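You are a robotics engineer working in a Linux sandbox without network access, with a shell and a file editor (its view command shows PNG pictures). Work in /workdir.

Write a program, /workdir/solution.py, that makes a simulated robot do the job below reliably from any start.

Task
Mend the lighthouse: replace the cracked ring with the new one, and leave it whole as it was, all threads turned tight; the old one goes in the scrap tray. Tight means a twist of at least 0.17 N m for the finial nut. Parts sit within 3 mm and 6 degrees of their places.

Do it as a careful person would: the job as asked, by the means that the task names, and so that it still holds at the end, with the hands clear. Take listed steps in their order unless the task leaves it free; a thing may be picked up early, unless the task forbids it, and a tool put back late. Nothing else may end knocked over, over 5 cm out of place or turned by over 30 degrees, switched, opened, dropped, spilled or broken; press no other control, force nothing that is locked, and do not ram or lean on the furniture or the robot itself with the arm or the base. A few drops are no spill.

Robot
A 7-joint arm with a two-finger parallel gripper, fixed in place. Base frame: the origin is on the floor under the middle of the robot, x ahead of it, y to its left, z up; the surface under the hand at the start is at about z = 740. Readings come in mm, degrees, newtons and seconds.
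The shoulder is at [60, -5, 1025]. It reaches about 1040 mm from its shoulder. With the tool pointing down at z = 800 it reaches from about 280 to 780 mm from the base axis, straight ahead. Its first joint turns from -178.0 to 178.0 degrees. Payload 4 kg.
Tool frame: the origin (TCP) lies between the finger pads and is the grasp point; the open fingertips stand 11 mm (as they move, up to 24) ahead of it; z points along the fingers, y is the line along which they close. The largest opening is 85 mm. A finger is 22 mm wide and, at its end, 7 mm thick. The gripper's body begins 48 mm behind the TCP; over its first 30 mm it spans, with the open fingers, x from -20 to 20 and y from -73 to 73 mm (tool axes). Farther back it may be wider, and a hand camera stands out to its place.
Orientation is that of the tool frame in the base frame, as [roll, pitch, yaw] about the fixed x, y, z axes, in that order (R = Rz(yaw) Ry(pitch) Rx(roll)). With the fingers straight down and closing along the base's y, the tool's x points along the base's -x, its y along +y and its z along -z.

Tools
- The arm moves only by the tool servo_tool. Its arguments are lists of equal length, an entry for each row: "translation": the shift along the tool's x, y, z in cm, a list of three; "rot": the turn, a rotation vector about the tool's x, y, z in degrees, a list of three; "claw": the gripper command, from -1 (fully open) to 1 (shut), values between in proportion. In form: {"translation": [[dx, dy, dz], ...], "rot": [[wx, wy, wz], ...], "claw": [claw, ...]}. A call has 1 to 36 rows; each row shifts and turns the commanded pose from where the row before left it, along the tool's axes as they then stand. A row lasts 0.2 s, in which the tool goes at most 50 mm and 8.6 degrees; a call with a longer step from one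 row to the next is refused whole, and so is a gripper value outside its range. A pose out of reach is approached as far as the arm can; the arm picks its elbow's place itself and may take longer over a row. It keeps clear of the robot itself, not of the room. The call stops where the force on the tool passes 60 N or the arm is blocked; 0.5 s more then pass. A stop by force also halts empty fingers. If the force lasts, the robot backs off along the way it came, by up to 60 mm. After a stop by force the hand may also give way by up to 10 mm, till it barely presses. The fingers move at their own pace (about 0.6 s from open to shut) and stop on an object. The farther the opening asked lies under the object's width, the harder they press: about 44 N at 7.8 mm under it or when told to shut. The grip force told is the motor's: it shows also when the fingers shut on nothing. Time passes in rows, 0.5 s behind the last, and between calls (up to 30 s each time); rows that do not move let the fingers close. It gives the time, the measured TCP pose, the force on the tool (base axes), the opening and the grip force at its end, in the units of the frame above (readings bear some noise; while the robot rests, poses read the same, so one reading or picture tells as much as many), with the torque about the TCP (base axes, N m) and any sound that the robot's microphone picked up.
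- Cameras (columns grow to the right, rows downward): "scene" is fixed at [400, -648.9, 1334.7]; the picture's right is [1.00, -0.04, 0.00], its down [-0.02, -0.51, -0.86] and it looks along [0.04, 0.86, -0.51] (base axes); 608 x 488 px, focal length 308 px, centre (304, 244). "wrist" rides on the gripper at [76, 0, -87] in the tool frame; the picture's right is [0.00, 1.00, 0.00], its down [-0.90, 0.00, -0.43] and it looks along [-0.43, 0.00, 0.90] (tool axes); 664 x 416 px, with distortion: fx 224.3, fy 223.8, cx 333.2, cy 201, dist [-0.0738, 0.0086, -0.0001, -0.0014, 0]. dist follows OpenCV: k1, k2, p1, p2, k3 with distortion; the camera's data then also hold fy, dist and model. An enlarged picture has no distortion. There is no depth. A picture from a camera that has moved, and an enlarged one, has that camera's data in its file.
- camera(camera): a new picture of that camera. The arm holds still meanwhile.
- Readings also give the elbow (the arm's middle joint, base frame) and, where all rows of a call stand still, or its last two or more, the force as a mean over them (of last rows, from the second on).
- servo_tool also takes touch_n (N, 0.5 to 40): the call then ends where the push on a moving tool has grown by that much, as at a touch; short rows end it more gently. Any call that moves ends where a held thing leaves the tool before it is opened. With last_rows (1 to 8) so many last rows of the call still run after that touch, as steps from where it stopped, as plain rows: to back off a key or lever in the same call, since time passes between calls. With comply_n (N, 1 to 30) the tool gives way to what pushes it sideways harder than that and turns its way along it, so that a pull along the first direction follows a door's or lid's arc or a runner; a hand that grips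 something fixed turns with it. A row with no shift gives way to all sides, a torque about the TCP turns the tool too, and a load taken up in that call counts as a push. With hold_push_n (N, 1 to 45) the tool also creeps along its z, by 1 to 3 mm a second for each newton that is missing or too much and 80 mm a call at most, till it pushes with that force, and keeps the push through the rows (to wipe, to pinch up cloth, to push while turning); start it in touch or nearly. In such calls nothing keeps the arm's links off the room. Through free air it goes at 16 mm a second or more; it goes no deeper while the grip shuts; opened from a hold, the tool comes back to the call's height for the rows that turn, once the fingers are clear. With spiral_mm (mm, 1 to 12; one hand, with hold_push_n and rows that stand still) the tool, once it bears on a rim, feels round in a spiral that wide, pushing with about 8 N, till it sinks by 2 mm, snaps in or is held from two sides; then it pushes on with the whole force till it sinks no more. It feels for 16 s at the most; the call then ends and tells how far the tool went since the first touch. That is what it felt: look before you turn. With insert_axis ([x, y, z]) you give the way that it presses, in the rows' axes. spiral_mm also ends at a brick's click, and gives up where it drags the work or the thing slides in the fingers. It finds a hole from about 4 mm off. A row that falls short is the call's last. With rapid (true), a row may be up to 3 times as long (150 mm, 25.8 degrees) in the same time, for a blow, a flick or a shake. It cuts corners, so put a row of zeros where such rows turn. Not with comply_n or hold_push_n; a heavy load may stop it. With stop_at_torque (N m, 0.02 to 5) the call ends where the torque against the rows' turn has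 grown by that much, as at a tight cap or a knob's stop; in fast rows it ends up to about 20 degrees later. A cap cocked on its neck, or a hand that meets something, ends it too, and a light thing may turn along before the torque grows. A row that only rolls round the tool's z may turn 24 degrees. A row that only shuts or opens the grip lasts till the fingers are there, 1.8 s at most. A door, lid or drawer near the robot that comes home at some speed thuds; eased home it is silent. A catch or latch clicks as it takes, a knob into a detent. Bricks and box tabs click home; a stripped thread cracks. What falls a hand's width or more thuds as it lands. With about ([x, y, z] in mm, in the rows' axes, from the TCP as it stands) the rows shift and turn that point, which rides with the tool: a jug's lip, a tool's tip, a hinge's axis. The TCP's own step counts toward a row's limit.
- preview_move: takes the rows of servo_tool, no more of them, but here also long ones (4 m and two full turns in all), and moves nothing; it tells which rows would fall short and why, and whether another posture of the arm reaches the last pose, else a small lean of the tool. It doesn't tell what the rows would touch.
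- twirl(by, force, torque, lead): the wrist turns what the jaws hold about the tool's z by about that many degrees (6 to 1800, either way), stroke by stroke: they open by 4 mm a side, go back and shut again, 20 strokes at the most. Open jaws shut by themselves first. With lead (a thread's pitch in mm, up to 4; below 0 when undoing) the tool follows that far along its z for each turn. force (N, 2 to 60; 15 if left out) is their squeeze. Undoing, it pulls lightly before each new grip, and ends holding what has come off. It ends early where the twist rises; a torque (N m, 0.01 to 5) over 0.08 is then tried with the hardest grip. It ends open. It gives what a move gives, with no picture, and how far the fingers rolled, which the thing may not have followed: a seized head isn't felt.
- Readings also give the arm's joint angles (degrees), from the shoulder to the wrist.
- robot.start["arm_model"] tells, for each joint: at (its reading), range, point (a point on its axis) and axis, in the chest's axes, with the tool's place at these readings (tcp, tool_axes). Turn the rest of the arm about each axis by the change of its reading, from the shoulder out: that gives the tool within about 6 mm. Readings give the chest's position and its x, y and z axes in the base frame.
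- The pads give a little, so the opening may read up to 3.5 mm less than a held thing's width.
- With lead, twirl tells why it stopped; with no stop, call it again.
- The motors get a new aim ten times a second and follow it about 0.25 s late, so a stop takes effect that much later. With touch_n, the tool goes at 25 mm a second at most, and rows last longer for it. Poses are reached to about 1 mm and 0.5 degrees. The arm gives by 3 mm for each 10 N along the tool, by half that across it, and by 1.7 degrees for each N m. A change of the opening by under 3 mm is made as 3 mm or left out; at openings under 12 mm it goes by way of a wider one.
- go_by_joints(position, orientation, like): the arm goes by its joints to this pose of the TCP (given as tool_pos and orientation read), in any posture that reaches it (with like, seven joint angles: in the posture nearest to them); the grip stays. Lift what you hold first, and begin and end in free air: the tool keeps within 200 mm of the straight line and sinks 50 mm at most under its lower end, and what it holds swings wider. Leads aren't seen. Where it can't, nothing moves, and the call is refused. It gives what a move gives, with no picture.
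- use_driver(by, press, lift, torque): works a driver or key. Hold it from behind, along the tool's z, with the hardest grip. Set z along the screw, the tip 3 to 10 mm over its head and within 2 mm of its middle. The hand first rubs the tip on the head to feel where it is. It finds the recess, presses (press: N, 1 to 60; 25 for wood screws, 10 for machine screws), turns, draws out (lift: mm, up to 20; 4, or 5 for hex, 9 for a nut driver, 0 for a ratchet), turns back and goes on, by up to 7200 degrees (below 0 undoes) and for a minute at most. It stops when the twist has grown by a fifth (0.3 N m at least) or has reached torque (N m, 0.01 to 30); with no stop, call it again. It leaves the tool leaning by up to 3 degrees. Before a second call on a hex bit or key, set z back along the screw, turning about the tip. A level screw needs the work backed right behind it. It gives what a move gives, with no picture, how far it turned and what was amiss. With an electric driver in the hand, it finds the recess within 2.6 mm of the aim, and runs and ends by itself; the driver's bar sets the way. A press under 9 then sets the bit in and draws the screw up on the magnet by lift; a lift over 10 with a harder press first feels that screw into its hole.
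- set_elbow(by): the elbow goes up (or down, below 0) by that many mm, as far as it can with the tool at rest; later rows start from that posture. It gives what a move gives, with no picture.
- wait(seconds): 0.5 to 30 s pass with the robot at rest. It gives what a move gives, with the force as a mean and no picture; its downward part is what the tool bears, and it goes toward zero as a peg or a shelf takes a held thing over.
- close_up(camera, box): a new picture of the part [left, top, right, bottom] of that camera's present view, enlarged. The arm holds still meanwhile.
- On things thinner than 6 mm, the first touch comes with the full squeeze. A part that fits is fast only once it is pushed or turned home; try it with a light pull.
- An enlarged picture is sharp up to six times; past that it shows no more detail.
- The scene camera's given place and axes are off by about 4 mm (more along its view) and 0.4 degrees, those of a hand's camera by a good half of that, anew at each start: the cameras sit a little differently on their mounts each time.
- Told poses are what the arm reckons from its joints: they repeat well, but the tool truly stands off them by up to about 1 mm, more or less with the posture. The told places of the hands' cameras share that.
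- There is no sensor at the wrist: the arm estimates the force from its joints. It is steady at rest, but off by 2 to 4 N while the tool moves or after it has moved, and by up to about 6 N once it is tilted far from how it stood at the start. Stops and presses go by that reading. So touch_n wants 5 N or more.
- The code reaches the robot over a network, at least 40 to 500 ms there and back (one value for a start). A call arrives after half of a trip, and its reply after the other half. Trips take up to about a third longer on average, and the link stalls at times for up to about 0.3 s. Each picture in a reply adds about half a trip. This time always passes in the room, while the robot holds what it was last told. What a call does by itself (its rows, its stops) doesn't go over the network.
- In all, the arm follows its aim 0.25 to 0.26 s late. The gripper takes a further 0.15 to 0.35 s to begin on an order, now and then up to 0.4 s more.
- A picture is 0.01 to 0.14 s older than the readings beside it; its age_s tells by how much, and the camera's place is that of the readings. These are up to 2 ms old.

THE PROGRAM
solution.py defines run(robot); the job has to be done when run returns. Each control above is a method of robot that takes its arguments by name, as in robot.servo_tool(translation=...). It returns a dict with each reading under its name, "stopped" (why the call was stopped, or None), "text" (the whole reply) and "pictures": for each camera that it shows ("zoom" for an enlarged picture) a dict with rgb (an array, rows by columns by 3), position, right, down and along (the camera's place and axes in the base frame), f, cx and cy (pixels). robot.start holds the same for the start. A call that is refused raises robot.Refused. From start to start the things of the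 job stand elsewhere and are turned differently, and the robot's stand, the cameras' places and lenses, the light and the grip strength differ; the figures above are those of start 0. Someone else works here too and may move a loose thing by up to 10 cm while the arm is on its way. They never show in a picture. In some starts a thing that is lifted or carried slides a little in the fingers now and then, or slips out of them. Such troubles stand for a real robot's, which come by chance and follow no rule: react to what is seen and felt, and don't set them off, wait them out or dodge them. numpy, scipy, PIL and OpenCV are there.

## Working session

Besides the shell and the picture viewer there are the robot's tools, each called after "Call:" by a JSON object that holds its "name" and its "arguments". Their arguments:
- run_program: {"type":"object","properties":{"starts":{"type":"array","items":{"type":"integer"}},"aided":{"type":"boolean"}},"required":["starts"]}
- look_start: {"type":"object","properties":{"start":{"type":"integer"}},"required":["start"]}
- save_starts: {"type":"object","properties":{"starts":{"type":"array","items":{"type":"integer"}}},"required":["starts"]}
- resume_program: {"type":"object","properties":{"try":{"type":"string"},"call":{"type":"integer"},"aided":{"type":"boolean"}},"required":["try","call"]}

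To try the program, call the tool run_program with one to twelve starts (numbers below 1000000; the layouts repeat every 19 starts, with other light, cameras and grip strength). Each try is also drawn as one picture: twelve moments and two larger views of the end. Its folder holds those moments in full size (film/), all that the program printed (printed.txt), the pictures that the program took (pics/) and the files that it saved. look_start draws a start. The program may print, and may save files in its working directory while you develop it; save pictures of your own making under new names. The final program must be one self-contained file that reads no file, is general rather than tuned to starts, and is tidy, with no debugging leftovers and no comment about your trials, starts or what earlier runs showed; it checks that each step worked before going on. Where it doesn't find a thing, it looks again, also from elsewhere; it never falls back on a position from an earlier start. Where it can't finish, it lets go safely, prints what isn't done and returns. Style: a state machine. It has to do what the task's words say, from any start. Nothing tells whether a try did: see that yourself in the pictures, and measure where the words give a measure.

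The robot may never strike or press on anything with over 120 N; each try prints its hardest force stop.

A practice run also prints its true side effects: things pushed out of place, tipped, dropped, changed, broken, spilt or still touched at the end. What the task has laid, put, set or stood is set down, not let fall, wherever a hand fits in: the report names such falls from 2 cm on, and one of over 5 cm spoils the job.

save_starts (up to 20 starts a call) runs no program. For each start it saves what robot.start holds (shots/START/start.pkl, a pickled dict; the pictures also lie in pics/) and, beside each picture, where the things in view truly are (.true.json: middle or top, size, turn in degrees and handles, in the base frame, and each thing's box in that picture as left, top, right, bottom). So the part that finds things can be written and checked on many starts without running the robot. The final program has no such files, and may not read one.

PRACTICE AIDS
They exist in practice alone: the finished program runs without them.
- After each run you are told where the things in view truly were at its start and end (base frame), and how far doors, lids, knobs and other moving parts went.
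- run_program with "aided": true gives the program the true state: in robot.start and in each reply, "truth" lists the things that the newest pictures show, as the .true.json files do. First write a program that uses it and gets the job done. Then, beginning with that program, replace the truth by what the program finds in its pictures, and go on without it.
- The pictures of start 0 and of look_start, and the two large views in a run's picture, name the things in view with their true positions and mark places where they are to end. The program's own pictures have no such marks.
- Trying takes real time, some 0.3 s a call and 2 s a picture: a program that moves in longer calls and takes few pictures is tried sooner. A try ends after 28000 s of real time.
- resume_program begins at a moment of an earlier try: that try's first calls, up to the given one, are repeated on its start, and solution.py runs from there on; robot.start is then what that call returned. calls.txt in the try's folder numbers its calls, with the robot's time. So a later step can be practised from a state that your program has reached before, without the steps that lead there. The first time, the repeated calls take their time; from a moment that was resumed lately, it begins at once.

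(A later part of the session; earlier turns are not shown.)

```bash
cd /workdir && cat src/c_kit.py src/d_arm.py
```

```text
# ------------------------------------------------------------------------------- the kit

BORE = 3.3              # radius of the hole through the parts
ROD_TOP = 199.0         # over the bench, as are the seats
THREAD_PITCH = 1.25
THREAD_LEAD_IN = 3.0    # how far the nut drops over the rod before it has to be turned
TRAY_SIZE = (110.0, 100.0)
TRAY_FLOOR, TRAY_RIM = 4.0, 22.0
ROD_TILT = 39.0         # leaning so, the hand clears the rod and the camera looks down the hole
ROD_YAW = 65.0          # turned so from straight outward, the leaning hand keeps its wrist bent
TILT_RANGE = (-35.0, 55.0)  # within which the hand and its camera clear the bench
SPARE_OPENING = 15.0    # the open fingers stand this much wider than the part
PROBES = [np.zeros(3), *(1.1 * level(np.arange(0, 720, 120) + np.repeat([0, 60], 3))),
          *(2.2 * level(np.arange(0, 360, 40)))]    # level shifts at which a hole is tried on the rod


def ring_shape(foot, top, material):
    return Shape([(foot, 0), (top, 26)], [(foot, 0), (top, 26), (BORE, 0), (BORE, 26)],
                 [(9, 26, material), (17, 26, material), (9, 0, material), (17, 0, material),
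                  ((foot + top) / 2, 13, material)], BORE)


ROD_TIP = Shape([(3, 0), (3, 8), (2, 9)], [(3, 8), (2, 9)], [(1, 9, "brass")])
RING = ring_shape(25, 22.6, "white")
BAND = ring_shape(23, 20.6, "red")
GALLERY = Shape([(29, 0), (29, 10), (28.4, 18), (9.5, 18.1), (9.5, 29), (8, 31)],
                [(29, 0), (BORE, 0), (28.4, 18), (26.8, 18.3), (8, 31), (BORE, 31)],
                [(23, 10, "dark"), (29, 5, "dark"), (18, 0, "dark"), (6, 31, "brass")], BORE,
                [(29, 0), (29, 10), (9.5, 10.1), (9.5, 29), (8, 31)])
GLASS = Shape([(19, 0), (19, 26)], [(r, h) for r in (19, 15.4) for h in (0, 3, 23, 26)],
              [(17.2, 26, "brass"), (17.2, 0, "brass"), (19, 24.5, "brass"), (19, 1.5, "brass")], 15.4,
              [(19, 0), (19, 3), (0, 3.1), (0, 22.9), (19, 23), (19, 26)])
ROOF = Shape([(22, 0), (22, 8), (6, 20)], [(22, 0), (BORE, 0), (21.85, 8), (BORE, 20)],
             [(18, 11, "green"), (12, 15.5, "green"), (22, 4, "green"), (14, 0, "green")], BORE)
NUT = Shape([(7, 0), (7, 3.5), (12.5, 5.5), (12.5, 14.3), (4, 17.5), (2, 24)],
            [(7, 0), (12.5, 5.5), (12.5, 14.3), (4, 17.5), (2, 24)],
            [(9, 15.6, "brass"), (12.5, 10, "brass"), (10, 4.6, "brass")])
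CROWN = Shape(ROOF.profile[:2] + [(r, h + 20) for r, h in NUT.profile],
              [(22, 0), (22, 8)] + [(r, h + 20) for r, h in NUT.rims[1:]],
              [(19, 10.3, "green"), (22, 4, "green"), (9, 35.6, "brass")])
STRIPES = [(28, 46, "white"), (26, 69, "red"), (24, 95, "white"), (22, 117, "red"),
           (29, 146, "dark"), (20, 179, "green")]


@dataclass(eq=False)
class Part:
    name: str
    shape: Shape
    seat: float                 # height of its foot in the finished tower
    wall: tuple                 # the heights between which the fingers may take it
    gap: float = 2.5            # how far the fingers stay over what it stands on
    tilt: float = ROD_TILT      # of the hand that takes it to and from the rod
    squeeze: float = 8.0        # the opening asked lies this far under its width
    rights_itself: float = 20.0  # let go at up to this lean, it settles on its foot
    pose: Pose = None           # where it was last seen

    @property
    def width(self):
        return 2 * self.shape.radius


def kit():
    return (Part("cracked ring", RING, 82, (0, 26), gap=4),
            Part("new ring", RING, 82, (0, 26), gap=4),
            Part("narrow band", BAND, 108, (0, 26), gap=4),
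            Part("lamp gallery", GALLERY, 134, (0, 18)),
            Part("lantern glass", GLASS, 144, (0, 26), gap=11, squeeze=4),
            Part("lantern roof", ROOF, 170, (0, 8), gap=2, rights_itself=55),
            Part("finial nut", NUT, 190, (5.5, 14.3), tilt=0, rights_itself=10))


# ------------------------------------------------------------------------------- the arm

class Trouble(Exception):
    """A step did not work; the message says how."""


class Slipped(Trouble):
    """The part has left the fingers."""


class FellShort(Trouble):
    """The arm did not bring the hand to its pose."""


class Chain:
    """The arm's joints, for judging how easily it reaches a pose of the hand."""

    def __init__(self, start):
        model = start["arm_model"]
        chest, origin = np.array(start["chest axes"]).T, np.array(start["chest position"])
        self.rest, self.limits = np.array(model["at"]), np.array(model["range"])
        self.points = np.array(model["point"]) @ chest.T + origin
        self.hinges = unit(np.array(model["axis"]) @ chest.T)
        self.tcp = chest @ model["tcp"] + origin
        self.axes = chest @ np.array(model["tool_axes"]).T
        self.shoulder = self.points[1]

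    def outward(self, point):
        return bearing(point - self.shoulder)

    def _forward(self, angles):
        rotation, shift, points, hinges = np.eye(3), np.zeros(3), [], []
        for point, hinge, angle in zip(self.points, self.hinges, angles - self.rest):
            points.append(rotation @ point + shift)
            hinges.append(rotation @ hinge)
            rotation = rotation @ turn(hinge * angle)
            shift = points[-1] - rotation @ point
        return rotation @ self.tcp + shift, rotation @ self.axes, np.array(points), np.array(hinges)

    def posture(self, tcp, axes):
        """Joint angles with the elbow up, and the degrees left to a joint's limit or a straight wrist."""
        outward = self.outward(tcp - 300 * axes[:, 2])
        angles = np.array([outward, 25, 0, 90, 0, 65, wrap(heading_of(axes) - outward)])
        for _ in range(30):
            at, facing, points, hinges = self._forward(angles)
            miss = np.r_[(tcp - at) / 300, np.radians(rotvec(axes @ facing.T)), -np.radians(angles[2])]
            if np.abs(miss).max() < 2e-3:
                angles = wrap(angles)
                return angles, min(*(angles - self.limits[:, 0]), *(self.limits[:, 1] - angles), angles[5])
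            slopes = np.vstack([np.cross(hinges, at - points).T / 300, hinges.T, np.eye(7)[2]])
            step = np.linalg.solve(slopes.T @ slopes + 1e-3 * np.eye(7), slopes.T @ miss)
            angles = angles + np.degrees(step * min(1, 0.3 / np.abs(step).max()))
        return wrap(angles), -90.0


class Arm:
    """Moves, grips and pictures, in the base frame."""

    def __init__(self, robot):
        self.robot = robot
        self.reading = robot.start
        self.chain = Chain(robot.start)
        wrist, scene = (robot.start["pictures"][camera] for camera in ("wrist", "scene"))
        bench_point = at_height(self.tcp, BENCH_HEIGHT)
        self.gains = white_balance(wrist, bench_point)
        self.first_view = View(wrist, self.gains, robot.start)
        self.room_view = View(scene, white_balance(scene, bench_point))
        self.mount = np.zeros(6)
        self.opening = self.width
        self.least_width = 0.0
        self.aim = self.tcp, self.axes

    @property
    def tcp(self):
        return np.array(self.reading["tool_pos"], float)

    @property
    def axes(self):
        return Rotation.from_euler("xyz", self.reading["orientation"], degrees=True).as_matrix()

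    @property
    def width(self):
        return float(self.reading["width"])

    @property
    def joints(self):
        return np.array(self.reading["joint angles"], float)

    def _call(self, control, **arguments):
        try:
            reply = getattr(self.robot, control)(**arguments)
        except self.robot.Refused as refusal:
            raise Trouble(f"{control} was refused: {refusal}") from None
        if "tool_pos" in reply:
            self.reading = reply
        return reply

    def _check_hold(self):
        if self.least_width and (self.width < self.least_width or self.reading["grip_force"] < 4):
            self.least_width = 0.0
            self.aim = self.tcp, self.axes
            raise Slipped("it slipped out of the fingers")

    def _rows(self, rows, **options):
        claw = float(np.clip(1 - 2 * self.opening / 85, -1, 1))
        shifts, turns = np.array(rows).transpose(1, 0, 2)
        return self._call("servo_tool", translation=(shifts / 10).tolist(), rot=turns.tolist(),
                          claw=[claw] * len(rows), **options)["stopped"]

    def move(self, tcp, axes=None, speed=150.0, touch=None, laps=0):
        """Go straight to the pose. With touch (N), stop at a touch and tell if there was one."""
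        start, facing = self.aim
        end = tcp, facing if axes is None else axes
        swing = 36 * np.linalg.norm(rotvec(facing.T @ glide(self.aim, end, 36, laps)[1][1]))
        count = int(max(np.linalg.norm(tcp - start) / (0.2 * speed), swing / min(7, speed / 10))) + 1
        poses = glide(self.aim, end, count, laps)
        rows = [((b - a) @ before, rotvec(before.T @ after)) for (a, before), (b, after) in zip(poses, poses[1:])]
        for first in range(0, count, 36):
            stopped = self._rows(rows[first:first + 36], **({"touch_n": touch} if touch else {}))
            if stopped and touch and "as much as was asked" in stopped:
                way = unit(tcp - start)
                self.aim = start + way * ((self.tcp - start) @ way), end[1]
                self._check_hold()
                return True
            self._arrive(poses[min(first + 36, count)], stopped)
        return False

    def _arrive(self, pose, stopped):
        self._check_hold()
        short = np.linalg.norm(self.tcp - pose[0]) > 6 or np.linalg.norm(rotvec(pose[1].T @ self.axes)) > 4
        self.aim = (self.tcp, self.axes) if stopped or short else pose
        if stopped and "force" in stopped:
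            raise Trouble(stopped)
        if stopped or short:
            raise FellShort(stopped or "the hand fell short of its pose")

    def shift(self, by, **options):
        return self.move(self.aim[0] + by, **options)

    def rise_to(self, height, speed=150.0):
        if height > self.aim[0][2] + 1:
            self.move(at_height(self.aim[0], height), speed=speed)

    def settle(self, point_in_tool, target, within=0.35):
        """Nudge the hand until a point that rides with it is at the target."""
        for _ in range(6):
            miss = target - self.tcp - self.axes @ point_in_tool
            if np.linalg.norm(miss * [1, 1, 0.5]) < within:
                return
            self.shift(0.7 * miss)

    def feel_down(self, expected, lowest, touch=6.0):
        """Go down until the hand is borne, and tell if it was; an early touch has to repeat."""
        before = np.inf
        while self.move(at_height(self.aim[0], lowest), speed=15, touch=touch):
            if self.tcp[2] < expected + 1.5 or self.tcp[2] > before - 1.0:
                return True
            before = self.tcp[2]
        return False

    def laps_to(self, tcp, axes):
        """The whole turns to add to the hand's yaw, so that its last joint stays within its range."""
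        change = self.chain.posture(tcp, axes)[0] - self.joints
        yaw = wrap(heading_of(axes) - heading_of(self.axes))
        return round((change[6] + self.chain.outward(tcp) - self.chain.outward(self.tcp) - yaw) / 360)

    def raise_elbow(self):
        if abs(self.joints[2]) > 20:
            self._call("set_elbow", by=300)
            self._check_hold()
            self.aim = self.tcp, self.axes

    def swing(self, tcp, axes):
        """Go by the joints, in free air, and end with the elbow up."""
        reply = self._call("go_by_joints", position=tcp.tolist(), like=self.chain.posture(tcp, axes)[0].tolist(),
                           orientation=Rotation.from_matrix(axes).as_euler("xyz", degrees=True).tolist())
        self._arrive((tcp, axes), reply["stopped"])

    def open_to(self, opening):
        self.least_width = 0.0
        self.opening = min(opening, 85.0)
        self._rows(np.zeros((1, 2, 3)))

    def grip(self, width, squeeze):
        """Close on something of about this width, and tell if it is there."""
        self.open_to(width - squeeze - 2)
        if width - 5.5 < self.width < width + 2.5 and self.reading["grip_force"] > 8:
            self.least_width = self.opening + 1
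        return self.least_width > 0

    def twirl(self, **arguments):
        """Gives the degrees that the fingers rolled, and why they stopped."""
        self.least_width = 0.0
        reply = self._call("twirl", **arguments)
        self.opening = self.width
        self.aim = self.tcp, self.axes
        return reply.get("fingers rolled", 0.0), reply["stopped"] or ""

    def look(self):
        picture = self._call("camera", camera="wrist")["pictures"]["wrist"]
        return View(picture, self.gains, self.reading).corrected(self.mount)

    def look_closely(self, point, size):
        """An enlarged wrist picture that shows at least size across, round the point."""
        view = self.first_view
        tcp, axes, _ = view.hand
        point = tcp + axes @ ((point - self.tcp) @ self.axes)
        middle, half = view.project(point), max(size / 2 * view.pixels_per_mm(point), 24)
        box = np.clip([middle - half, middle + half + 1], 0, view.rgb.shape[1::-1]).astype(int)
        if np.any(box[1] - box[0] < 16):
            raise Trouble("the place is out of the camera's view")
        picture = self._call("close_up", camera="wrist", box=box.ravel().tolist())["pictures"]["zoom"]
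        return View(picture, self.gains, self.reading).corrected(self.mount)
```

```bash
cd /workdir && cat src/e_find.py src/f_site.py
```

```text
# ------------------------------------------------------------------------ finding things

def peaks(score, cells, apart, count):
    """The best-scoring cells that lie at least apart from each other, with their scores."""
    score, cells, found = score.ravel().copy(), cells.reshape(-1, 3), []
    while len(found) < count and score.max() > 0:
        best = score.argmax()
        found.append((cells[best], float(score[best])))
        score[level_distance(cells, cells[best]) < apart] = 0
    return found


def tower_guesses(views, shoulder, bench):
    """Places on the bench over which the views show the tower's stripes."""
    cells = grid(at_height(shoulder, bench), 900, 5)
    score = np.zeros(cells.shape[:2])
    for view in views:
        facing = unit((view.eye - cells) * [1, 1, 0])
        stripes = [ndimage.maximum_filter(tint(view.colour(points), material) * view.sees(points), 3)
                   for r, h, material in STRIPES for points in [cells + r * facing + h * UP]]
        score += np.prod(0.15 + 0.85 * np.array(stripes), 0)
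    reach = level_distance(cells, shoulder)
    score = ndimage.gaussian_filter(score, 1.5) * (reach > 280) * (reach < 850)
    return [place for place, merit in peaks(score, cells, 60, 3) if merit > 0.01]


def calibrate(views, guess):
    """Find the roof's foot and the wrist camera's true seat together, from views all round."""
    first = np.r_[guess, np.zeros(6)]
    spread = np.array([20, 20, 10, 3, 3, 3, 0.3, 0.3, 0.3])
    sighted = [view.project(CROWN.middle(best_shift(CROWN, upright(guess), view, 14, 1.0))) for view in views]

    def place(state):
        return upright(state[:3]), [view.corrected(state[3:]) for view in views]

    def misses(state):
        pose, corrected = place(state)
        middle = CROWN.middle(pose)
        off = [2 * (view.project(middle) - uv) / view.pixels_per_mm(middle) for view, uv in zip(corrected, sighted)]
        return np.r_[np.concatenate(off), (state - first) / spread]

    state = least_squares(misses, first, loss="soft_l1").x
    state, support = fit_edges(CROWN, state, place, spread, [2, 1.5, 1, 1, 0.8, 0.8])
    return state[:3], state[3:], support


def tray_in(view, near, reach):
    """The red tray on the bench within reach of near: its middle, its bearing and its merit."""
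    step, side = 2.5, np.mean(TRAY_SIZE)
    cells = grid(near, reach + 90, step)
    red = np.min([np.where(view.sees(layer, 3), tint(view.colour(layer), "red") - 0.5, 0)
                  for layer in (cells + 2 * UP, cells + (TRAY_RIM - 1) * UP)], 0).astype(np.float32)
    patch, best = grid(np.zeros(3), 90, step), (near, 0.0, -1.0)
    for yaw in np.arange(0, 90, 5.0):
        out = np.maximum(np.abs(patch @ level(yaw)), np.abs(patch @ level(yaw + 90))) - side / 2
        inside, rim, around = out < 0, (out < 0) & (out > -8), (out > 1) & (out < 10)
        kernel = 0.5 * inside / inside.sum() + 0.5 * rim / rim.sum() - around / around.sum()
        score = cv2.filter2D(red, -1, kernel.astype(np.float32), borderType=cv2.BORDER_CONSTANT)
        if score.max() > best[2]:
            best = cells.reshape(-1, 3)[score.argmax()], yaw, float(score.max())
    return best


def part_guesses(shape, view, cells):
    """Of these bench cells, those where the view looks most like the shape standing or lying."""
    cells = cells[view.sees(cells + shape.height / 2 * UP)]
    if len(cells) == 0:
        return []
    around = level(np.arange(0, 360, 45.0)) * shape.radius
    inner = view.colour(cells[:, None] + 0.75 * around + 0.8 * shape.height * UP)
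    outer = view.colour(cells[:, None] + 1.6 * around + 0.4 * shape.height * UP)
    change = np.linalg.norm(np.log((inner + 20) / (outer + 20)), axis=-1)
    on_bench = 0.4 + 0.6 * tint(outer, "bench").mean(1)
    blob = (tint(inner, shape.patches[0][2]) * change / (change + 0.15)).mean(1) * on_bench
    shifts, guesses = grid(np.zeros(3), 12, 3).reshape(-1, 3), []
    for place, strength in peaks(blob, cells, 30, 10):
        score = np.max([score_shifts(shape, shape.resting(place, axis), view, shifts, 3)
                        for axis in [UP, *level(np.arange(0, 360, 45.0))]], 0)
        guesses.append((place + shifts[score.argmax()], float(score.max() * np.sqrt(strength))))
    return sorted(guesses, key=lambda guess: -guess[1])


def crossing(views, points):
    """The point nearest to the lines of sight from each view through its point."""
    rays = [unit(point - view.eye) for view, point in zip(views, points)]
    planes = [np.eye(3) - np.outer(ray, ray) for ray in rays]
    return np.linalg.solve(sum(planes), sum(plane @ point for plane, point in zip(planes, points)))


def any_pose(shape, place, views):
    """The pose, however turned, that a thing near this place has in two views, and its support."""
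    axes = [UP, -UP] + [np.cos(np.radians(lean)) * UP + np.sin(np.radians(lean)) * level(way)
                        for lean, step in ((22, 60), (45, 30), (68, 24), (90, 15), (112, 24), (140, 30), (160, 60))
                        for way in np.arange(0, 360, float(step))]
    coarse, fine = (grid(np.zeros(3), half, step).reshape(-1, 3) for half, step in ((27, 3), (3, 1)))
    rated = []
    for axis in axes:
        pose, merit, sighted = shape.resting(place, axis), 0.0, []
        for view in views:
            shifts = fine + coarse[score_shifts(shape, pose, view, coarse, 3).argmax()]
            scores = score_shifts(shape, pose, view, shifts, 1)
            merit += scores.max()
            sighted.append(shape.middle(pose) + shifts[scores.argmax()])
        middle = crossing(views, sighted)
        aligned = [view.turned_to(middle, point) for view, point in zip(views, sighted)]
        apart = sum(angle_between(middle - view.eye, point - view.eye) for view, point in zip(views, sighted))
        rated.append((merit / max(apart, 1), Pose(middle - axis * shape.height / 2, axis), aligned))
    tried = rated[:2] + sorted(rated[2:], key=lambda entry: -entry[0])[:20]
    return max((fit_pose(shape, fit_pose(shape, pose, aligned, lean=15, reach=3)[0], aligned, reach=1.5)
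                for _, pose, aligned in tried), key=lambda fit: fit[1])


# ---------------------------------------------------------------- the bench and the grips

class Site:
    """What is known of the bench: where the rod and the tray stand, and where it is bare."""

    STEP = 5.0

    def __init__(self, foot):
        self.foot = foot
        self.cells = grid(foot, 550, self.STEP)
        self.bare = np.zeros(self.cells.shape[:2], bool)
        self.tray, self.tray_bearing = None, 0.0

    @property
    def height(self):
        return self.foot[2]

    @property
    def rod_tip(self):
        return self.foot + ROD_TOP * UP

    def seat(self, part):
        return upright(self.foot + part.seat * UP)

    def note(self, view):
        """Take in where a wide picture shows bare bench."""
        rays = view.eye - self.cells
        seen = view.sees(self.cells, 4) & (unit(rays)[..., 2] > 0.55)
        for height in range(40, 220, 20):
            seen &= level_distance(self.cells + rays * height / rays[..., 2:], self.foot) > 36
        self.bare[seen] = tint(view.colour(self.cells[seen]), "bench") > 0.5

    def is_bare(self, points):
        index = np.round((points[..., :2] - self.cells[0, 0, :2]) / self.STEP).astype(int)
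        index = np.clip(index, 0, len(self.cells) - 1)
        return self.bare[index[..., 0], index[..., 1]]

    def room(self):
        """For each cell, the distance to the nearest one that is not bare."""
        return self.STEP * ndimage.distance_transform_edt(np.pad(self.bare, 1))[1:-1, 1:-1]

    def tray_holds(self, point, margin=0.0):
        sides = [abs((point - self.tray) @ level(self.tray_bearing + a)) for a in (0, 90)]
        return max(sides) < min(TRAY_SIZE) / 2 - margin

    def posts(self, stack_top, loose):
        """All that stands on the bench as upright cylinders: rows of x, y, radius and top."""
        posts = [(self.foot, 4, ROD_TOP), (self.foot, 30, stack_top), (self.foot, 75, 60)]
        posts += [(part.shape.middle(part.pose), part.shape.radius + 2,
                   part.shape.points(part.pose)[:, 2].max() + 5 - self.height) for part in loose]
        if self.tray is not None:
            half = np.mean(TRAY_SIZE) / 2
            posts += [(self.tray + half * level(way) + along * level(way + 90), 5, TRAY_RIM)
                      for way in self.tray_bearing + np.arange(0, 360, 90) for along in np.linspace(-half, half, 11)]
        return np.array([(*place[:2], radius, self.height + top) for place, radius, top in posts])


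def clearance(points, posts):
    """How far the points keep from each post; below zero where they are inside."""
    beside = np.linalg.norm(points[:, None, :2] - posts[:, :2], axis=-1) - posts[:, 2]
    return np.maximum(beside, points[:, None, 2] - posts[:, 3]).min(0)


def up_in_tool(tilt):
    return hand_axes(0, tilt).T @ UP


def hold_for(part, lean, tilts):
    """The pose in the tool frame in which the pads cover most of the part's wall.

    Its axis points up when the hand is tilted by lean. At each of the tilts, the fingers
    stay over the surface that the part then rests on.
    """
    axis, tip = up_in_tool(lean), fingertip(part.width)
    x, z = np.meshgrid(np.arange(-16, 16.1, 0.5), np.arange(-6, 40, 0.5))
    middles = np.column_stack([x.ravel(), np.zeros(x.size), z.ravel()])
    feet = middles - np.mean(part.wall) * axis
    wall = feet[:, None] + np.linspace(*part.wall, 9)[:, None] * axis
    depth = np.minimum(11 - np.abs(wall[..., 0]), tip - wall[..., 2])
    cover = np.clip(depth, -1, 6).mean(1) + 0.02 * middles[:, 2] - 0.01 * np.abs(middles[:, 0])
    hand, least = hand_points(part.width), part.gap if abs(lean - part.tilt) < 1 else 2.5
    for up in map(up_in_tool, tilts):
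        gap = (hand @ up).min() - feet @ up - part.shape.lowest(axis, up)
        cover -= 5 * np.maximum(least - gap, 0)
    return Pose(feet[cover.argmax()], axis), float(cover.max())


def release_tilt(part, lean):
    """The tilt at which to set down a part that is upright at lean, and the regrips then left."""
    low, high = TILT_RANGE
    nearest = np.clip(lean, low, high)
    if abs(lean - nearest) <= part.rights_itself:
        return nearest, (0 if abs(lean - part.tilt) < 1 else 1 + abs(lean - nearest) / 60)
    on_its_side = lean - 90 * np.sign(lean)
    return (on_its_side, 3) if low <= on_its_side <= high else (None, None)
```

```bash
cd /workdir && cat src/g_hand.py
```

```text
# ----------------------------------------------------------------- getting about the bench

class Mover:
    """Chooses poses for the hand, and takes it there clear of all that is known to stand about."""

    def __init__(self, robot):
        self.arm = Arm(robot)
        self.site = None
        self.parts = kit()
        self.old, self.new, _, self.gallery, self.glass, self.roof, self.nut = self.parts
        self.stack = [self.old, *self.parts[2:]]
        self.part = None            # the one being worked on
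        self.hold = None            # its pose in the tool frame, while it is held
        self.rod_heading = None     # of the hand, for all work on the rod

    def loose(self):
        return [part for part in self.parts if part.pose and part not in self.stack and part is not self.part]

    def posts(self):
        top = max([part.seat + part.shape.height for part in self.stack], default=self.new.seat)
        return self.site.posts(top, self.loose())

    def held_pose(self):
        return self.hold.moved(self.arm.axes, self.arm.tcp)

    def headings(self, point, step=10.0):
        return self.arm.chain.outward(point) + np.arange(-150, 150.1, step)

    def strain(self, tcp, axes):
        """A cost for nearness to the joints' limits and for rolling the hand far."""
        angles, ease = self.arm.chain.posture(tcp, axes)
        if ease < 4:
            return np.inf
        return 2 * max(28 - ease, 0) + 0.15 * abs(angles[6] - self.arm.joints[6])

    def crowding(self, tcp, axes, opening, middle):
        """A cost for the hand's nearness to things, as it works on a part with this middle."""
        points = tcp + hand_points(opening) @ axes.T
        gaps = clearance(points, self.posts())
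        if gaps[:2].min() < 2:
            return np.inf
        low = np.clip(1 - (points[:, 2] - self.site.height) / 140, 0, 1)
        unknown = ~self.site.is_bare(points) & (level_distance(points, middle) > 36)
        ease_above = self.arm.chain.posture(tcp + 220 * UP, axes)[1]
        return (3 * max(15 - gaps[:3].min(), 0) + 4 * max(8 - gaps[3:].min(initial=8), 0)
                + 150 * (low @ unknown) / (low.sum() + 1) + min(max(15 - ease_above, 0), 25))

    @staticmethod
    def cheapest(options, what):
        """The last entries of the option that begins with the least cost."""
        best = min(options, key=lambda option: option[0], default=[np.inf])
        if best[0] == np.inf:
            raise Trouble(f"there is no way to {what}")
        return best[1:]

    def free_air(self, tcp, axes):
        """A place well over all things, drawn toward the robot as far as its reach needs."""
        high, inward = at_height(tcp, self.site.height + 345), -level(self.arm.chain.outward(tcp))
        places = (high + pull * inward for pull in range(0, 300, 20))
        return next((place for place in places if self.arm.chain.posture(place, axes)[1] > 8), high)

    def clear_height(self, poses, posts):
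        """The height from which the hand, and what it holds, pass over the posts at all these poses."""
        points, height = hand_points(self.arm.width), -np.inf
        if self.hold:
            points = np.vstack([points, self.part.shape.points(self.hold)])
        for tcp, axes in poses:
            at = at_height(tcp, 0) + points @ axes.T
            over = np.linalg.norm(at[:, None, :2] - posts[:, :2], axis=-1) < posts[:, 2] + 20
            tops = np.where(over, posts[:, 3], self.site.height + 20).max(1)
            height = max(height, (tops + 16 - at[:, 2]).max())
        return height

    def travel(self, tcp, axes):
        """Rise as far as the way needs, cross over and come straight down to the pose."""
        arm, laps = self.arm, self.arm.laps_to(tcp, axes)
        height = self.clear_height(glide(arm.aim, (tcp, axes), 30, laps), self.posts())
        above = at_height(tcp, max(height, tcp[2]))
        try:
            arm.rise_to(height)
            if min(arm.chain.posture(*pose)[0][5] for pose in glide(arm.aim, (above, axes), 8, laps)) < 5:
                raise FellShort("the wrist would have to flip")
            arm.move(above, axes, speed=120, laps=laps)
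        except FellShort:
            everywhere = np.array([[0, 0, np.inf, self.site.rod_tip[2] + 15]])
            arm.rise_to(self.clear_height([arm.aim], everywhere))
            arm.move(self.free_air(*arm.aim))
            arm.swing(self.free_air(tcp, axes), axes)
            arm.move(at_height(tcp, max(tcp[2], self.clear_height([(tcp, axes)], everywhere))), axes)
        arm.raise_elbow()
        arm.move(tcp, axes)

    def viewpoint(self, point, slant=0.0, unlike=None):
        """A pose high over the bench that has the point in view beyond the fingers, at about this slant."""
        options = []
        for heading, tilt, side in product(self.headings(point, 25), (0, 12, 25, 39), (-0.55, 0, 0.55)):
            axes = hand_axes(heading, tilt)
            sight = axes @ unit(np.array([-0.2, side, 1]))
            eye = point + sight * (BENCH_HEIGHT + 430 - point[2]) / sight[2]
            tcp = eye - axes @ CAMERA_IN_TOOL
            cost = self.strain(tcp, axes) + abs(angle_between(sight, -UP) - slant)
            if level_distance(point, self.site.foot) > 35:
                line = point + np.linspace(0.05, 0.5, 10)[:, None] * (eye - point)
                cost += 2 * max(25 - clearance(line, self.posts()[1:2])[0], 0)
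            if unlike is not None:
                cost += 2 * max(58 - angle_between(sight, point - unlike.eye), 0)
            options.append((cost, tcp, axes))
        return self.cheapest(options, "look there")

    def overlook(self, point, **options):
        self.travel(*self.viewpoint(point, **options))

    def two_views(self, point, size):
        """Enlarged pictures of the point from two sides."""
        views = [None]
        for _ in range(2):
            self.overlook(point, slant=32, unlike=views[-1])
            views.append(self.arm.look_closely(point, size))
        return views[1:]

    def look_around(self):
        view = self.arm.look()
        self.site.note(view)
        return view

    def plan_grip(self, part):
        """The hand's pose for taking a loose part, how it is then held, and its tilt for letting go."""
        pose, options, holds = part.pose, [], {}
        middle = part.shape.middle(pose)
        for heading, tilt in self.grip_ways(part):
            axes = hand_axes(heading, tilt)
            across = pose.axis @ axes[:, 1]
            if abs(across) > 0.25:
                continue
            axes = turn_between(axes[:, 1], unit(axes[:, 1] - across * pose.axis)) @ axes
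            lean = np.degrees(np.arctan2(pose.axis @ axes[:, 0], -pose.axis @ axes[:, 2]))
            release, regrips = release_tilt(part, lean)
            if release is None:
                continue
            key = round(lean), round(tilt)
            if key not in holds:
                holds[key] = hold_for(part, lean, [tilt, release])
            hold, cover = holds[key]
            tcp = pose.foot - axes @ hold.foot
            cost = self.strain(tcp, axes) + 70 * regrips + 10 * max(1.5 - cover, 0) + 60 * abs(across)
            if cost < np.inf:
                cost += self.crowding(tcp, axes, part.width + SPARE_OPENING, middle)
            options.append((cost, tcp, axes, hold, release))
        return self.cheapest(options, f"take the {part.name}")

    def grip_ways(self, part):
        """Headings and tilts of the hand that are worth trying on the part as it lies."""
        pose = part.pose
        if pose.lean < 2:
            return [(heading, tilt) for heading in self.headings(pose.foot) for tilt in {part.tilt, 20.0, 0.0}]
        tilts = np.arange(TILT_RANGE[0], TILT_RANGE[1] + 1, 5)
        if pose.lean > 178:
            return [(heading, tilt) for heading in self.headings(pose.foot, 15) for tilt in TILT_RANGE]
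        ways = []
        for heading in bearing(pose.axis) + np.arange(0, 360, 15):
            direct = part.tilt - np.degrees(np.arctan2(pose.axis @ level(heading), pose.axis[2]))
            ways += [(heading, tilt) for tilt in [*tilts, direct] if TILT_RANGE[0] <= tilt <= TILT_RANGE[1]]
        return ways

    def plan_release(self, place, tilt, opening):
        """The hand's pose for setting the held part down on this place."""
        shape, options = self.part.shape, []
        for heading in self.headings(place):
            axes = hand_axes(heading, tilt)
            axis = axes @ self.hold.axis
            if angle_between(axis, UP) < 6:
                axes, axis = turn_between(axis, UP) @ axes, UP
            tcp = shape.resting(place, axis).foot - axes @ self.hold.foot
            cost = self.strain(tcp, axes)
            if cost < np.inf:
                cost += self.crowding(tcp, axes, opening, place)
                cost += 30 * abs(axis @ level(self.arm.chain.outward(place)))
            options.append((cost, tcp, axes))
        return self.cheapest(options, f"set the {self.part.name} down")

    def free_spot(self, shunned):
        """A place on bare bench, near the tower and within easy reach, with room all round."""
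        site, shoulder = self.site, self.arm.chain.shoulder
        room = site.room()
        for x, y, radius, _ in [*self.posts(), *[(*spot[:2], 0, 0) for spot in shunned]]:
            room = np.minimum(room, level_distance(site.cells, np.array([x, y, 0])) - radius)
        reach = level_distance(site.cells, shoulder)
        farthest = min(level_distance(site.foot, shoulder) + 30, 640)
        under_wrist = np.min([level_distance(site.cells, site.foot + ahead * level(self.rod_heading))
                              for ahead in range(0, 240, 30)], 0)
        cost = (level_distance(site.cells, site.foot) + 5 * np.maximum(80 - room, 0) + 1e4 * (room < 45)
                + 3 * np.maximum(135 - under_wrist, 0)
                + 3 * np.maximum(370 - reach, 0) + 3 * np.maximum(reach - farthest, 0))
        if cost.min() > 1e4:
            raise Trouble("there is no bare spot on the bench")
        return site.cells.reshape(-1, 3)[cost.argmin()]
```

```bash
cd /workdir && cat src/h_job.py
```

```text
# ------------------------------------------------------------------------------- the job

State = Enum("State", "SURVEY CALIBRATE FIND_TRAY DECIDE UNSCREW LIFT_OFF SET_ASIDE FIND PICK_UP "
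                      "SCRAP THREAD START_NUT TIGHTEN INSPECT GIVE_UP DONE")
TRIES = 5           # of one step with one part
BORNE_OUT = 0.5     # the share of a shape's edges that a picture has to show


class Mender(Mover):
    """The state machine: each state is a method that does one step and names the next."""

    def __init__(self, robot):
        super().__init__(robot)
        self.goal = list(self.parts[1:])
        self.crown = None           # the roof's foot, as first seen
        self.release = None         # the tilt at which to set the held part down
        self.glass_aboard = False   # the glass stands in the gallery while that is off the rod
        self.scrapped = False
        self.tight = False
        self.shunned = []           # spots where setting down did not work
        self.troubles = Counter()
        self.state = State.SURVEY

    def run(self):
        for _ in range(200):
            if self.state is State.DONE:
                break
            try:
                self.state = getattr(self, self.state.name.lower())()
            except Trouble as trouble:
                self.state = self.after(trouble)
        else:
            self.give_up()

    @property
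    def attempt(self):
        return self.troubles[self.state, self.part]

    def after(self, trouble):
        """The state to go on with when a step has not worked."""
        print(f"{self.state.name.lower()}, {self.part.name if self.part else 'tower'}: {trouble}")
        self.troubles[self.state, self.part] += 1
        if isinstance(trouble, Slipped):
            self.part.pose = upright(at_height(self.arm.tcp, self.site.height))
            self.hold = None
            self.leave_stack(self.part)
            if self.part is self.gallery and self.glass_aboard:
                self.glass_aboard, self.glass.pose = False, self.part.pose
        if self.attempt >= TRIES:
            return State.GIVE_UP
        if isinstance(trouble, Slipped) or (self.state is State.PICK_UP and not self.hold):
            return State.FIND
        if self.state is State.CALIBRATE:
            return State.SURVEY
        if self.state in (State.THREAD, State.START_NUT) and self.attempt % 2 == 0:
            return State.SET_ASIDE
        return self.state

    def leave_stack(self, part):
        if part in self.stack:
            self.glass_aboard |= part is self.gallery and self.glass in self.stack
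            del self.stack[self.stack.index(part):]

    # ---- getting to know the bench

    def survey(self):
        """Find the tower by its stripes, and make sure of it from above."""
        arm = self.arm
        arm.mount, views = np.zeros(6), [arm.room_view, arm.first_view]
        if self.troubles:
            way = arm.chain.outward(arm.first_view.hand[0]) + (0, 35, -35, 70, -70)[self.troubles.total() % 5]
            arm.swing(at_height(arm.chain.shoulder + 380 * level(way), BENCH_HEIGHT + 400), hand_axes(way, 30))
            views = [arm.look()]
        for guess in tower_guesses(views, arm.chain.shoulder, BENCH_HEIGHT):
            self.site, crown = Site(guess), upright(guess + self.roof.seat * UP)
            self.overlook(crown.foot)
            view = arm.look_closely(CROWN.middle(crown), 150)
            crown, support = fit_pose(CROWN, best_shift(CROWN, crown, view, 50, 2), [view], lean=0.5)
            if support > BORNE_OUT and CROWN.colour_match(crown, view) > 0.3:
                self.crown = at_height(crown.foot, guess[2] + self.roof.seat)
                return State.CALIBRATE
        raise Trouble("it is not in view")

    def calibrate(self):
        """Measure the tower's top from all round, which also tells how the camera sits."""
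        arm, top = self.arm, self.crown + 25 * UP
        self.site = Site(self.crown - self.roof.seat * UP)
        outward, side = arm.chain.outward(top), np.copysign(1, arm.joints[6])
        close, wide = [arm.look_closely(top, 90)], [arm.first_view, arm.look()]
        for way, tilt in (120, 0), (ROD_YAW, ROD_TILT), (0, 0), (-120, 0):
            self.travel(top + 80 * UP, hand_axes(outward + side * way, tilt))
            close.append(arm.look_closely(top, 80))
            wide.append(arm.look())
        crown, mount, support = calibrate(close, self.crown)
        if support < 0.6:
            raise Trouble("the views of its top do not agree")
        self.crown, arm.mount = crown, mount
        self.site = Site(crown - self.roof.seat * UP)
        for view in wide:
            self.site.note(view.corrected(mount))
        return State.FIND_TRAY

    def find_tray(self):
        """Find the tray; the hand will work from the tower's other side, where the bench is free."""
        self.locate_tray()
        outward = self.arm.chain.outward(self.site.foot)
        self.rod_heading = outward + np.copysign(ROD_YAW, (self.site.tray - self.site.foot) @ level(outward + 90))
        return State.DECIDE

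    def locate_tray(self):
        """Look for the tray where it was, then round the tower, until it is seen from close by."""
        site = self.site
        places = [site.foot if site.tray is None else site.tray]
        places += list(site.foot + 200 * level(self.arm.chain.outward(site.foot) + np.array([90, -90, 180])))
        for _ in range(8):
            if not places:
                break
            place = places.pop(0)
            self.overlook(place)
            middle, way, merit = tray_in(self.look_around(), place, 330)
            if merit > 0.33 and level_distance(middle, place) > 40:
                places.insert(0, middle)
            elif merit > 0.33:
                site.tray, site.tray_bearing, _ = tray_in(self.arm.look_closely(middle, 200), middle, 15)
                return
        raise Trouble("the scrap tray is not in view")

    def decide(self):
        """Choose the part to work on from what is on the rod."""
        if self.new.pose is None:
            self.part = self.new
            return State.FIND
        if self.stack != self.goal[:len(self.stack)]:
            self.part = self.gallery if self.stack[-1] is self.glass else self.stack[-1]
            return State.UNSCREW if self.part is self.nut else State.LIFT_OFF
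        if not self.scrapped or self.stack != self.goal:
            self.part = self.goal[len(self.stack)] if self.scrapped else self.old
            return State.PICK_UP
        self.part = self.nut
        return State.INSPECT if self.tight else State.TIGHTEN

    # ---- seeing parts

    def see(self, shape, pose, shift, lean=0.01, slide=0, rises=(0,)):
        """Measure a shape near the pose, or over it by one of the rises; None if it is not there."""
        view = self.arm.look_closely(shape.middle(pose), 2 * shape.radius + 2 * slide + 28)
        starts = (best_shift(shape, Pose(pose.foot + rise * UP, pose.axis), view, slide, 1.5) for rise in rises)
        pose, support = max((fit_pose(shape, start, [view], shift, lean) for start in starts), key=lambda fit: fit[1])
        return pose if support > BORNE_OUT and shape.colour_match(pose, view) > 0.3 else None

    def see_hold(self):
        """Measure how the part sits in the fingers, and tell if it shows there."""
        arm, part = self.arm, self.part
        sideways = 0.7 if part is self.nut else 3
        held = self.see(part.shape, self.held_pose(), (sideways, sideways, 3), 2, int(sideways), (0, -4, -8))
        if held:
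            self.hold = held.moved(arm.axes.T, -arm.tcp @ arm.axes)
        return held is not None

    def see_loose(self, part):
        flat = min(part.pose.lean, 180 - part.pose.lean) < 0.1
        return self.see(part.shape, part.pose, (4, 4, 0.01 if flat else 0.5), 0.01 if flat else 2, slide=12)

    def rod_pose(self, part):
        """The hand's pose for holding the part on its seat, and the part's pose in it."""
        axes = hand_axes(self.rod_heading, part.tilt)
        hold = hold_for(part, part.tilt, [part.tilt])[0]
        return self.site.seat(part).foot - axes @ hold.foot, axes, hold

    def see_seated(self, part):
        """The part's pose if it is on the rod, on or just over its seat."""
        seat = self.site.seat(part)
        if part is self.nut:
            return self.see(NUT, seat, (0.6, 0.6, 2), rises=(-2, 0, 2, 4, 6, 8))
        pose = self.see(part.shape.threaded(), seat, (2, 2, 3), 1, slide=3)
        return pose if pose and np.linalg.norm(pose.foot - seat.foot) < 4 else None

    def check_seat(self, part):
        """Look from over the rod, and enter the part in the stack if it is there."""
        tcp, axes, _ = self.rod_pose(part)
        self.travel(at_height(tcp, max(tcp[2] + 45, self.site.rod_tip[2] + 30)), axes)
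        pose = self.see_seated(part)
        if pose:
            part.pose = pose
            self.stack.append(part)
            if part is self.gallery:
                self.glass_aboard = False
                if self.see_seated(self.glass):
                    self.stack.append(self.glass)
                elif self.glass.pose is None:
                    self.glass.pose = upright(self.site.foot)
        return pose is not None

    def find(self):
        """Look for the part on the rod, round where it was last seen, and then farther off."""
        site, part = self.site, self.part
        self.arm.open_to(part.width + SPARE_OPENING)
        last = at_height(part.pose.foot if part.pose else site.foot, site.height)
        if part.pose and level_distance(last, site.foot) < 50 and self.check_seat(part):
            return State.DECIDE
        ways = self.arm.chain.outward(site.foot) + 25 * self.attempt + np.array([180, -90, 90, 0])
        places = [last, *sorted(site.foot + 180 * level(ways), key=lambda place: level_distance(place, last)),
                  *(site.foot + 380 * level(ways[:3]))]
        guesses, refuted = [], []
        for count, place in enumerate(places):
            try:
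                self.overlook(place)
            except Trouble:
                continue
            guesses += self.guesses_near(place, last)
            for guess, merit in sorted(guesses, key=lambda entry: -entry[1])[:2 + count]:
                if merit < 0.4 - 0.05 * count or any(level_distance(guess, other) < 25 for other in refuted):
                    continue
                pose = self.examine(guess)
                if pose:
                    part.pose = pose
                    return State.DECIDE
                refuted.append(guess)
        raise Trouble("it is not in view")

    def guesses_near(self, place, last):
        site, part, view = self.site, self.part, self.look_around()
        cells = grid(place, 360, 4).reshape(-1, 3)
        free = (level_distance(cells, site.foot) > 38) & (level_distance(cells, self.arm.chain.shoulder) < 800)
        for other in self.loose():
            if other.shape is part.shape or other.shape is GALLERY and part is self.nut:
                free &= level_distance(cells, other.pose.foot) > 30
        return [(guess, merit * np.exp(-level_distance(guess, last) / 1500))
                for guess, merit in part_guesses(part.shape, view, cells[free])]

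    def examine(self, place):
        """The part's pose from two views of the place, or None if it is not there."""
        site, shape = self.site, self.part.shape
        try:
            views = self.two_views(place + 15 * UP, 140)
        except Trouble:
            return None
        pose, support = any_pose(shape, place, views)
        if support < 0.6 or min(shape.colour_match(pose, view) for view in views) < 0.35:
            return None
        middle, axis = shape.middle(pose), pose.axis
        if shape is GLASS and axis[2] < 0:
            axis = -axis
        if abs(axis[2]) > np.cos(np.radians(6)):
            axis = UP * np.sign(axis[2])
        floor = site.height + TRAY_FLOOR * site.tray_holds(middle)
        resting = shape.resting(at_height(middle, floor), axis)
        return resting if shape.middle(resting)[2] > middle[2] - 4 else Pose(middle - axis * shape.height / 2, axis)

    # ---- taking the tower apart

    def close_on(self, tcp, hold, pose):
        """Come down round the part with open fingers, and grip it."""
        arm, part = self.arm, self.part
        if arm.feel_down(tcp[2], tcp[2], touch=8) and arm.tcp[2] > tcp[2] + 2.5:
            arm.shift(40 * UP)
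            raise Trouble("the fingers met something on their way down")
        arm.settle(np.zeros(3), at_height(tcp, max(tcp[2], arm.tcp[2] - 0.5)), within=0.5)
        in_tool = Pose((pose.foot - arm.tcp) @ arm.axes * [1, 0, 1], hold.axis)
        if not arm.grip(part.width, part.squeeze):
            arm.open_to(part.width + SPARE_OPENING)
            arm.shift(40 * UP)
            raise Trouble("the fingers did not close on it")
        self.hold = in_tool

    def reach_nut(self):
        """Bring the open fingers round the nut, in line with the rod; gives the nut's height."""
        arm = self.arm
        tcp, axes, hold = self.rod_pose(self.nut)
        arm.open_to(self.nut.width + SPARE_OPENING)
        if level_distance(arm.tcp, tcp) > 3 or arm.tcp[2] > tcp[2] + 15:
            self.travel(tcp + 40 * UP, axes)
            arm.feel_down(tcp[2] + 6, tcp[2] + 6, touch=8)
        arm.move(at_height(tcp, arm.aim[0][2]), hand_axes(heading_of(arm.axes)), speed=15)
        pose = self.see_seated(self.nut)
        if pose is None:
            raise Slipped("it is not on the rod")
        rise = pose.foot[2] - self.site.seat(self.nut).foot[2]
        arm.settle(np.zeros(3), tcp + max(rise, 0) * UP)
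        return rise

    def unscrew(self):
        arm = self.arm
        for _ in range(7):
            self.reach_nut()
            arm.twirl(by=-1800, force=40, lead=-THREAD_PITCH)
            if arm.width < self.nut.width + 3 and arm.grip(self.nut.width, self.nut.squeeze):
                self.hold, self.release = self.rod_pose(self.nut)[2], 0.0
                return self.draw_off()
        raise Trouble("it does not come off its thread")

    def lift_off(self):
        arm, part = self.arm, self.part
        tcp, axes, hold = self.rod_pose(part)
        arm.open_to(part.width + SPARE_OPENING)
        self.travel(tcp + 45 * UP, axes)
        pose = self.see_seated(part)
        if pose is None:
            raise Trouble("it is not on its seat")
        pose = upright(at_height(pose.foot, self.site.seat(part).foot[2]))
        tcp = pose.foot - axes @ hold.foot
        arm.move(tcp + 14 * UP, speed=60)
        self.close_on(tcp, hold, pose)
        self.release = part.tilt
        return self.draw_off()

    def draw_off(self):
        """Lift the held part straight off the rod; let go of it again if it sticks."""
        arm = self.arm
        clear = arm.aim[0] + (self.site.rod_tip[2] + 18 - self.held_pose().foot[2]) * UP
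        if all(arm.move(clear, speed=25, touch=12) for _ in range(3)):
            self.let_go(self.part.width + SPARE_OPENING)
            raise Trouble("it sticks on the rod")
        self.leave_stack(self.part)
        return State.SCRAP if self.part is self.old else State.SET_ASIDE

    def let_go(self, opening):
        self.part.pose, self.hold = self.held_pose(), None
        self.arm.open_to(opening)
        self.arm.shift(45 * UP, speed=60)

    def set_down(self, place, opening):
        """Lower the held part until it is borne at the place, let go, and see that it stands there."""
        arm, part = self.arm, self.part
        tcp, axes = self.plan_release(place, self.release, opening)
        self.travel(tcp + 50 * UP, axes)
        arm.move(tcp + 30 * UP, speed=60)
        borne = arm.feel_down(tcp[2], tcp[2] - 8)
        if not borne or arm.tcp[2] > tcp[2] + 10:
            arm.shift(45 * UP, speed=60)
            raise Trouble("something is in the way" if borne else "nothing bears it")
        self.let_go(opening)
        standing = part.pose.lean < 60
        part.pose = part.shape.resting(at_height(part.shape.middle(part.pose), place[2]),
                                       UP if standing else part.pose.axis)
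        pose = self.see_loose(part)
        part.pose = pose or part.pose
        return pose is not None

    def set_aside(self):
        if self.attempt:
            self.look_around()
            self.see_hold()
        spot = self.free_spot(self.shunned)
        self.shunned.append(spot)
        seen = self.set_down(spot, self.part.width + SPARE_OPENING)
        self.shunned.pop()
        self.look_around()
        return State.DECIDE if seen else State.FIND

    def scrap(self):
        self.locate_tray()
        seen = self.set_down(self.site.tray + TRAY_FLOOR * UP, self.part.width + 7)
        self.locate_tray()
        self.scrapped = seen and self.site.tray_holds(RING.middle(self.old.pose), 20)
        return State.DECIDE if seen else State.FIND

    # ---- building it up again

    def pick_up(self):
        """Take a loose part; if it cannot be taken as the rod needs it, it is set down anew."""
        arm, part = self.arm, self.part
        if part is self.old and self.site.tray_holds(RING.middle(part.pose), 20) and self.attempt == 0:
            self.scrapped = True
            return State.DECIDE
        tcp, axes, hold, self.release = self.plan_grip(part)
        arm.open_to(part.width + SPARE_OPENING)
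        self.travel(tcp + 50 * UP, axes)
        pose = self.see_loose(part)
        if pose is None:
            raise Trouble("it is no longer where it was")
        part.pose, tcp = pose, pose.foot - axes @ hold.foot
        arm.move(at_height(tcp, arm.aim[0][2]))
        self.close_on(tcp, hold, pose)
        arm.shift(40 * UP, speed=60)
        if part is self.old:
            return State.SCRAP
        if angle_between(hold.axis, up_in_tool(part.tilt)) > 2:
            return State.SET_ASIDE
        return State.START_NUT if part is self.nut else State.THREAD

    def aim_at_rod(self):
        """Hold the part just short of the rod, and measure both from there; gives the rod's tip."""
        arm, part, site = self.arm, self.part, self.site
        axes = hand_axes(self.rod_heading, part.tilt)
        short = level(self.rod_heading) * (part.shape.radius + 22)
        self.travel(site.rod_tip + 18 * UP - short - axes @ self.hold.foot, axes)
        if not self.see_hold():
            raise Trouble("it does not show in the fingers")
        rod, view = upright(site.rod_tip - ROD_TIP.height * UP), arm.look_closely(site.rod_tip, 30)
        rod, support = fit_pose(ROD_TIP, best_shift(ROD_TIP, rod, view, 3, 0.25), [view], (1, 1, 0.01), 0.01, 0.6)
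        if support > BORNE_OUT:
            site.foot = at_height(rod.foot, site.height)
        return site.rod_tip

    def stand_over(self, point):
        """Hold the part upright with its foot at the point."""
        arm = self.arm
        axes = turn_between(arm.aim[1] @ self.hold.axis, UP) @ arm.aim[1]
        tcp = point - axes @ self.hold.foot
        if level_distance(tcp, arm.tcp) > 8:
            arm.move(at_height(tcp, max(tcp[2], arm.aim[0][2])), axes, speed=60)
        arm.move(tcp, axes, speed=40)
        arm.settle(self.hold.foot, point)

    def lower_foot(self, expected, lowest):
        """Lower the held part by feel; gives the height of its foot where it is borne, or None."""
        above = self.arm.tcp[2] - self.held_pose().foot[2]
        borne = self.arm.feel_down(expected + above, lowest + above)
        return self.held_pose().foot[2] if borne else None

    def thread(self):
        """Put the held part over the rod and down on its seat."""
        arm, part = self.arm, self.part
        tip, seat = self.aim_at_rod(), self.site.seat(part).foot[2]
        for offset in PROBES:
            self.stand_over(tip + offset + 9 * UP)
            if self.lower_foot(tip[2], tip[2] - 9) is None:
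                break
        else:
            arm.shift(18 * UP, speed=40)
            raise Trouble("its hole does not find the rod")
        height = self.lower_foot(seat, seat - 6)
        if height is None or height > seat + 9:
            self.stand_over(tip + 18 * UP)
            raise Trouble("it does not go down to its seat")
        self.let_go(part.width + SPARE_OPENING)
        if not self.check_seat(part):
            raise Slipped("it does not show on its seat")
        return State.DECIDE

    def start_nut(self):
        """Drop the nut's hole over the rod's tip, and give it the first half turn."""
        arm, tip = self.arm, self.aim_at_rod()
        self.stand_over(tip + 4.5 * arm.axes[:, 1] + 8 * UP)
        on_top = self.lower_foot(tip[2], tip[2] - 6)
        if on_top is None:
            arm.shift(25 * UP, speed=40)
            raise Trouble("it does not meet the rod")
        for offset in PROBES:
            arm.shift(4 * UP, speed=40)
            self.stand_over(at_height(tip + offset, on_top + 4))
            height = self.lower_foot(on_top - THREAD_LEAD_IN, on_top - THREAD_LEAD_IN - 4)
            if height is not None and height < on_top - THREAD_LEAD_IN / 2:
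                break
        else:
            arm.shift(25 * UP, speed=40)
            raise Trouble("its hole does not find the rod")
        foot = self.held_pose().foot
        for _ in range(3):
            axes = turn(-40 * UP) @ arm.aim[1]
            foot = foot - (0.2 + THREAD_PITCH * 40 / 360) * UP
            arm.move(foot - axes @ self.hold.foot, axes)
        self.hold = None
        self.stack.append(self.nut)
        return State.TIGHTEN

    def tighten(self):
        """Run the nut down until it stops twice over, then lean on it with the hardest grip."""
        arm, stops = self.arm, 0
        for _ in range(8):
            rise = self.reach_nut()
            if stops >= 2 and rise < 3:
                break
            rolled, why = arm.twirl(by=1800, force=40, lead=THREAD_PITCH, torque=0.3)
            stops = (stops + 1 if abs(rolled) < 60 else 1) if "twist" in why else 0
        else:
            raise Trouble("it does not come down tight")
        if not arm.grip(self.nut.width, self.nut.squeeze):
            raise Trouble("the fingers did not close on it")
        arm.move(arm.aim[0], turn(-15 * UP) @ arm.aim[1], speed=15)
        self.tight = True
        arm.open_to(self.nut.width + SPARE_OPENING)
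        arm.shift(45 * UP, speed=60)
        return State.DECIDE

    # ---- ending

    def inspect(self):
        """See that the tower is as high as it was, and that the cracked ring is in the tray."""
        crown = self.site.seat(self.roof)
        seen, support = fit_pose(CROWN, crown, self.two_views(CROWN.middle(crown), 80), lean=1)
        if support < BORNE_OUT or abs(seen.foot[2] - crown.foot[2]) > 3:
            raise Trouble("the tower's top is not where it was")
        self.part = self.old
        self.locate_tray()
        pose = self.see(RING, self.old.pose, (4, 4, 1), 3, slide=24)
        if pose is None or not self.site.tray_holds(RING.middle(pose), 15):
            self.scrapped = False
            return State.FIND
        print("The new ring is in, the nut is tight, and the cracked ring is in the scrap tray.")
        return State.DONE

    def give_up(self):
        """Put down what is held, draw the hand clear, and say what is left to do."""
        for step in (self.set_aside, self.put_down_here):
            try:
                if self.hold:
                    step()
            except Trouble as trouble:
                print(f"letting go of the {self.part.name}: {trouble}")
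                self.hold = self.hold if self.arm.least_width else None
        try:
            self.arm.open_to(max(self.arm.width, 45))
            self.arm.rise_to(BENCH_HEIGHT + 280, speed=60)
        except Trouble as trouble:
            print(f"drawing back: {trouble}")
        undone = [f"the {part.name} is not on the tower" for part in self.goal if part not in self.stack]
        undone += ["the cracked ring is not in the scrap tray"] * (not self.scrapped)
        undone += ["the nut is not known to be tight"] * (not self.tight)
        print("Not done: " + "; ".join(undone or ["the last look did not bear the work out"]) + ".")
        return State.DONE

    def put_down_here(self):
        self.arm.feel_down(BENCH_HEIGHT, BENCH_HEIGHT)
        self.let_go(self.part.width + SPARE_OPENING)


def run(robot):
    Mender(robot).run()
```

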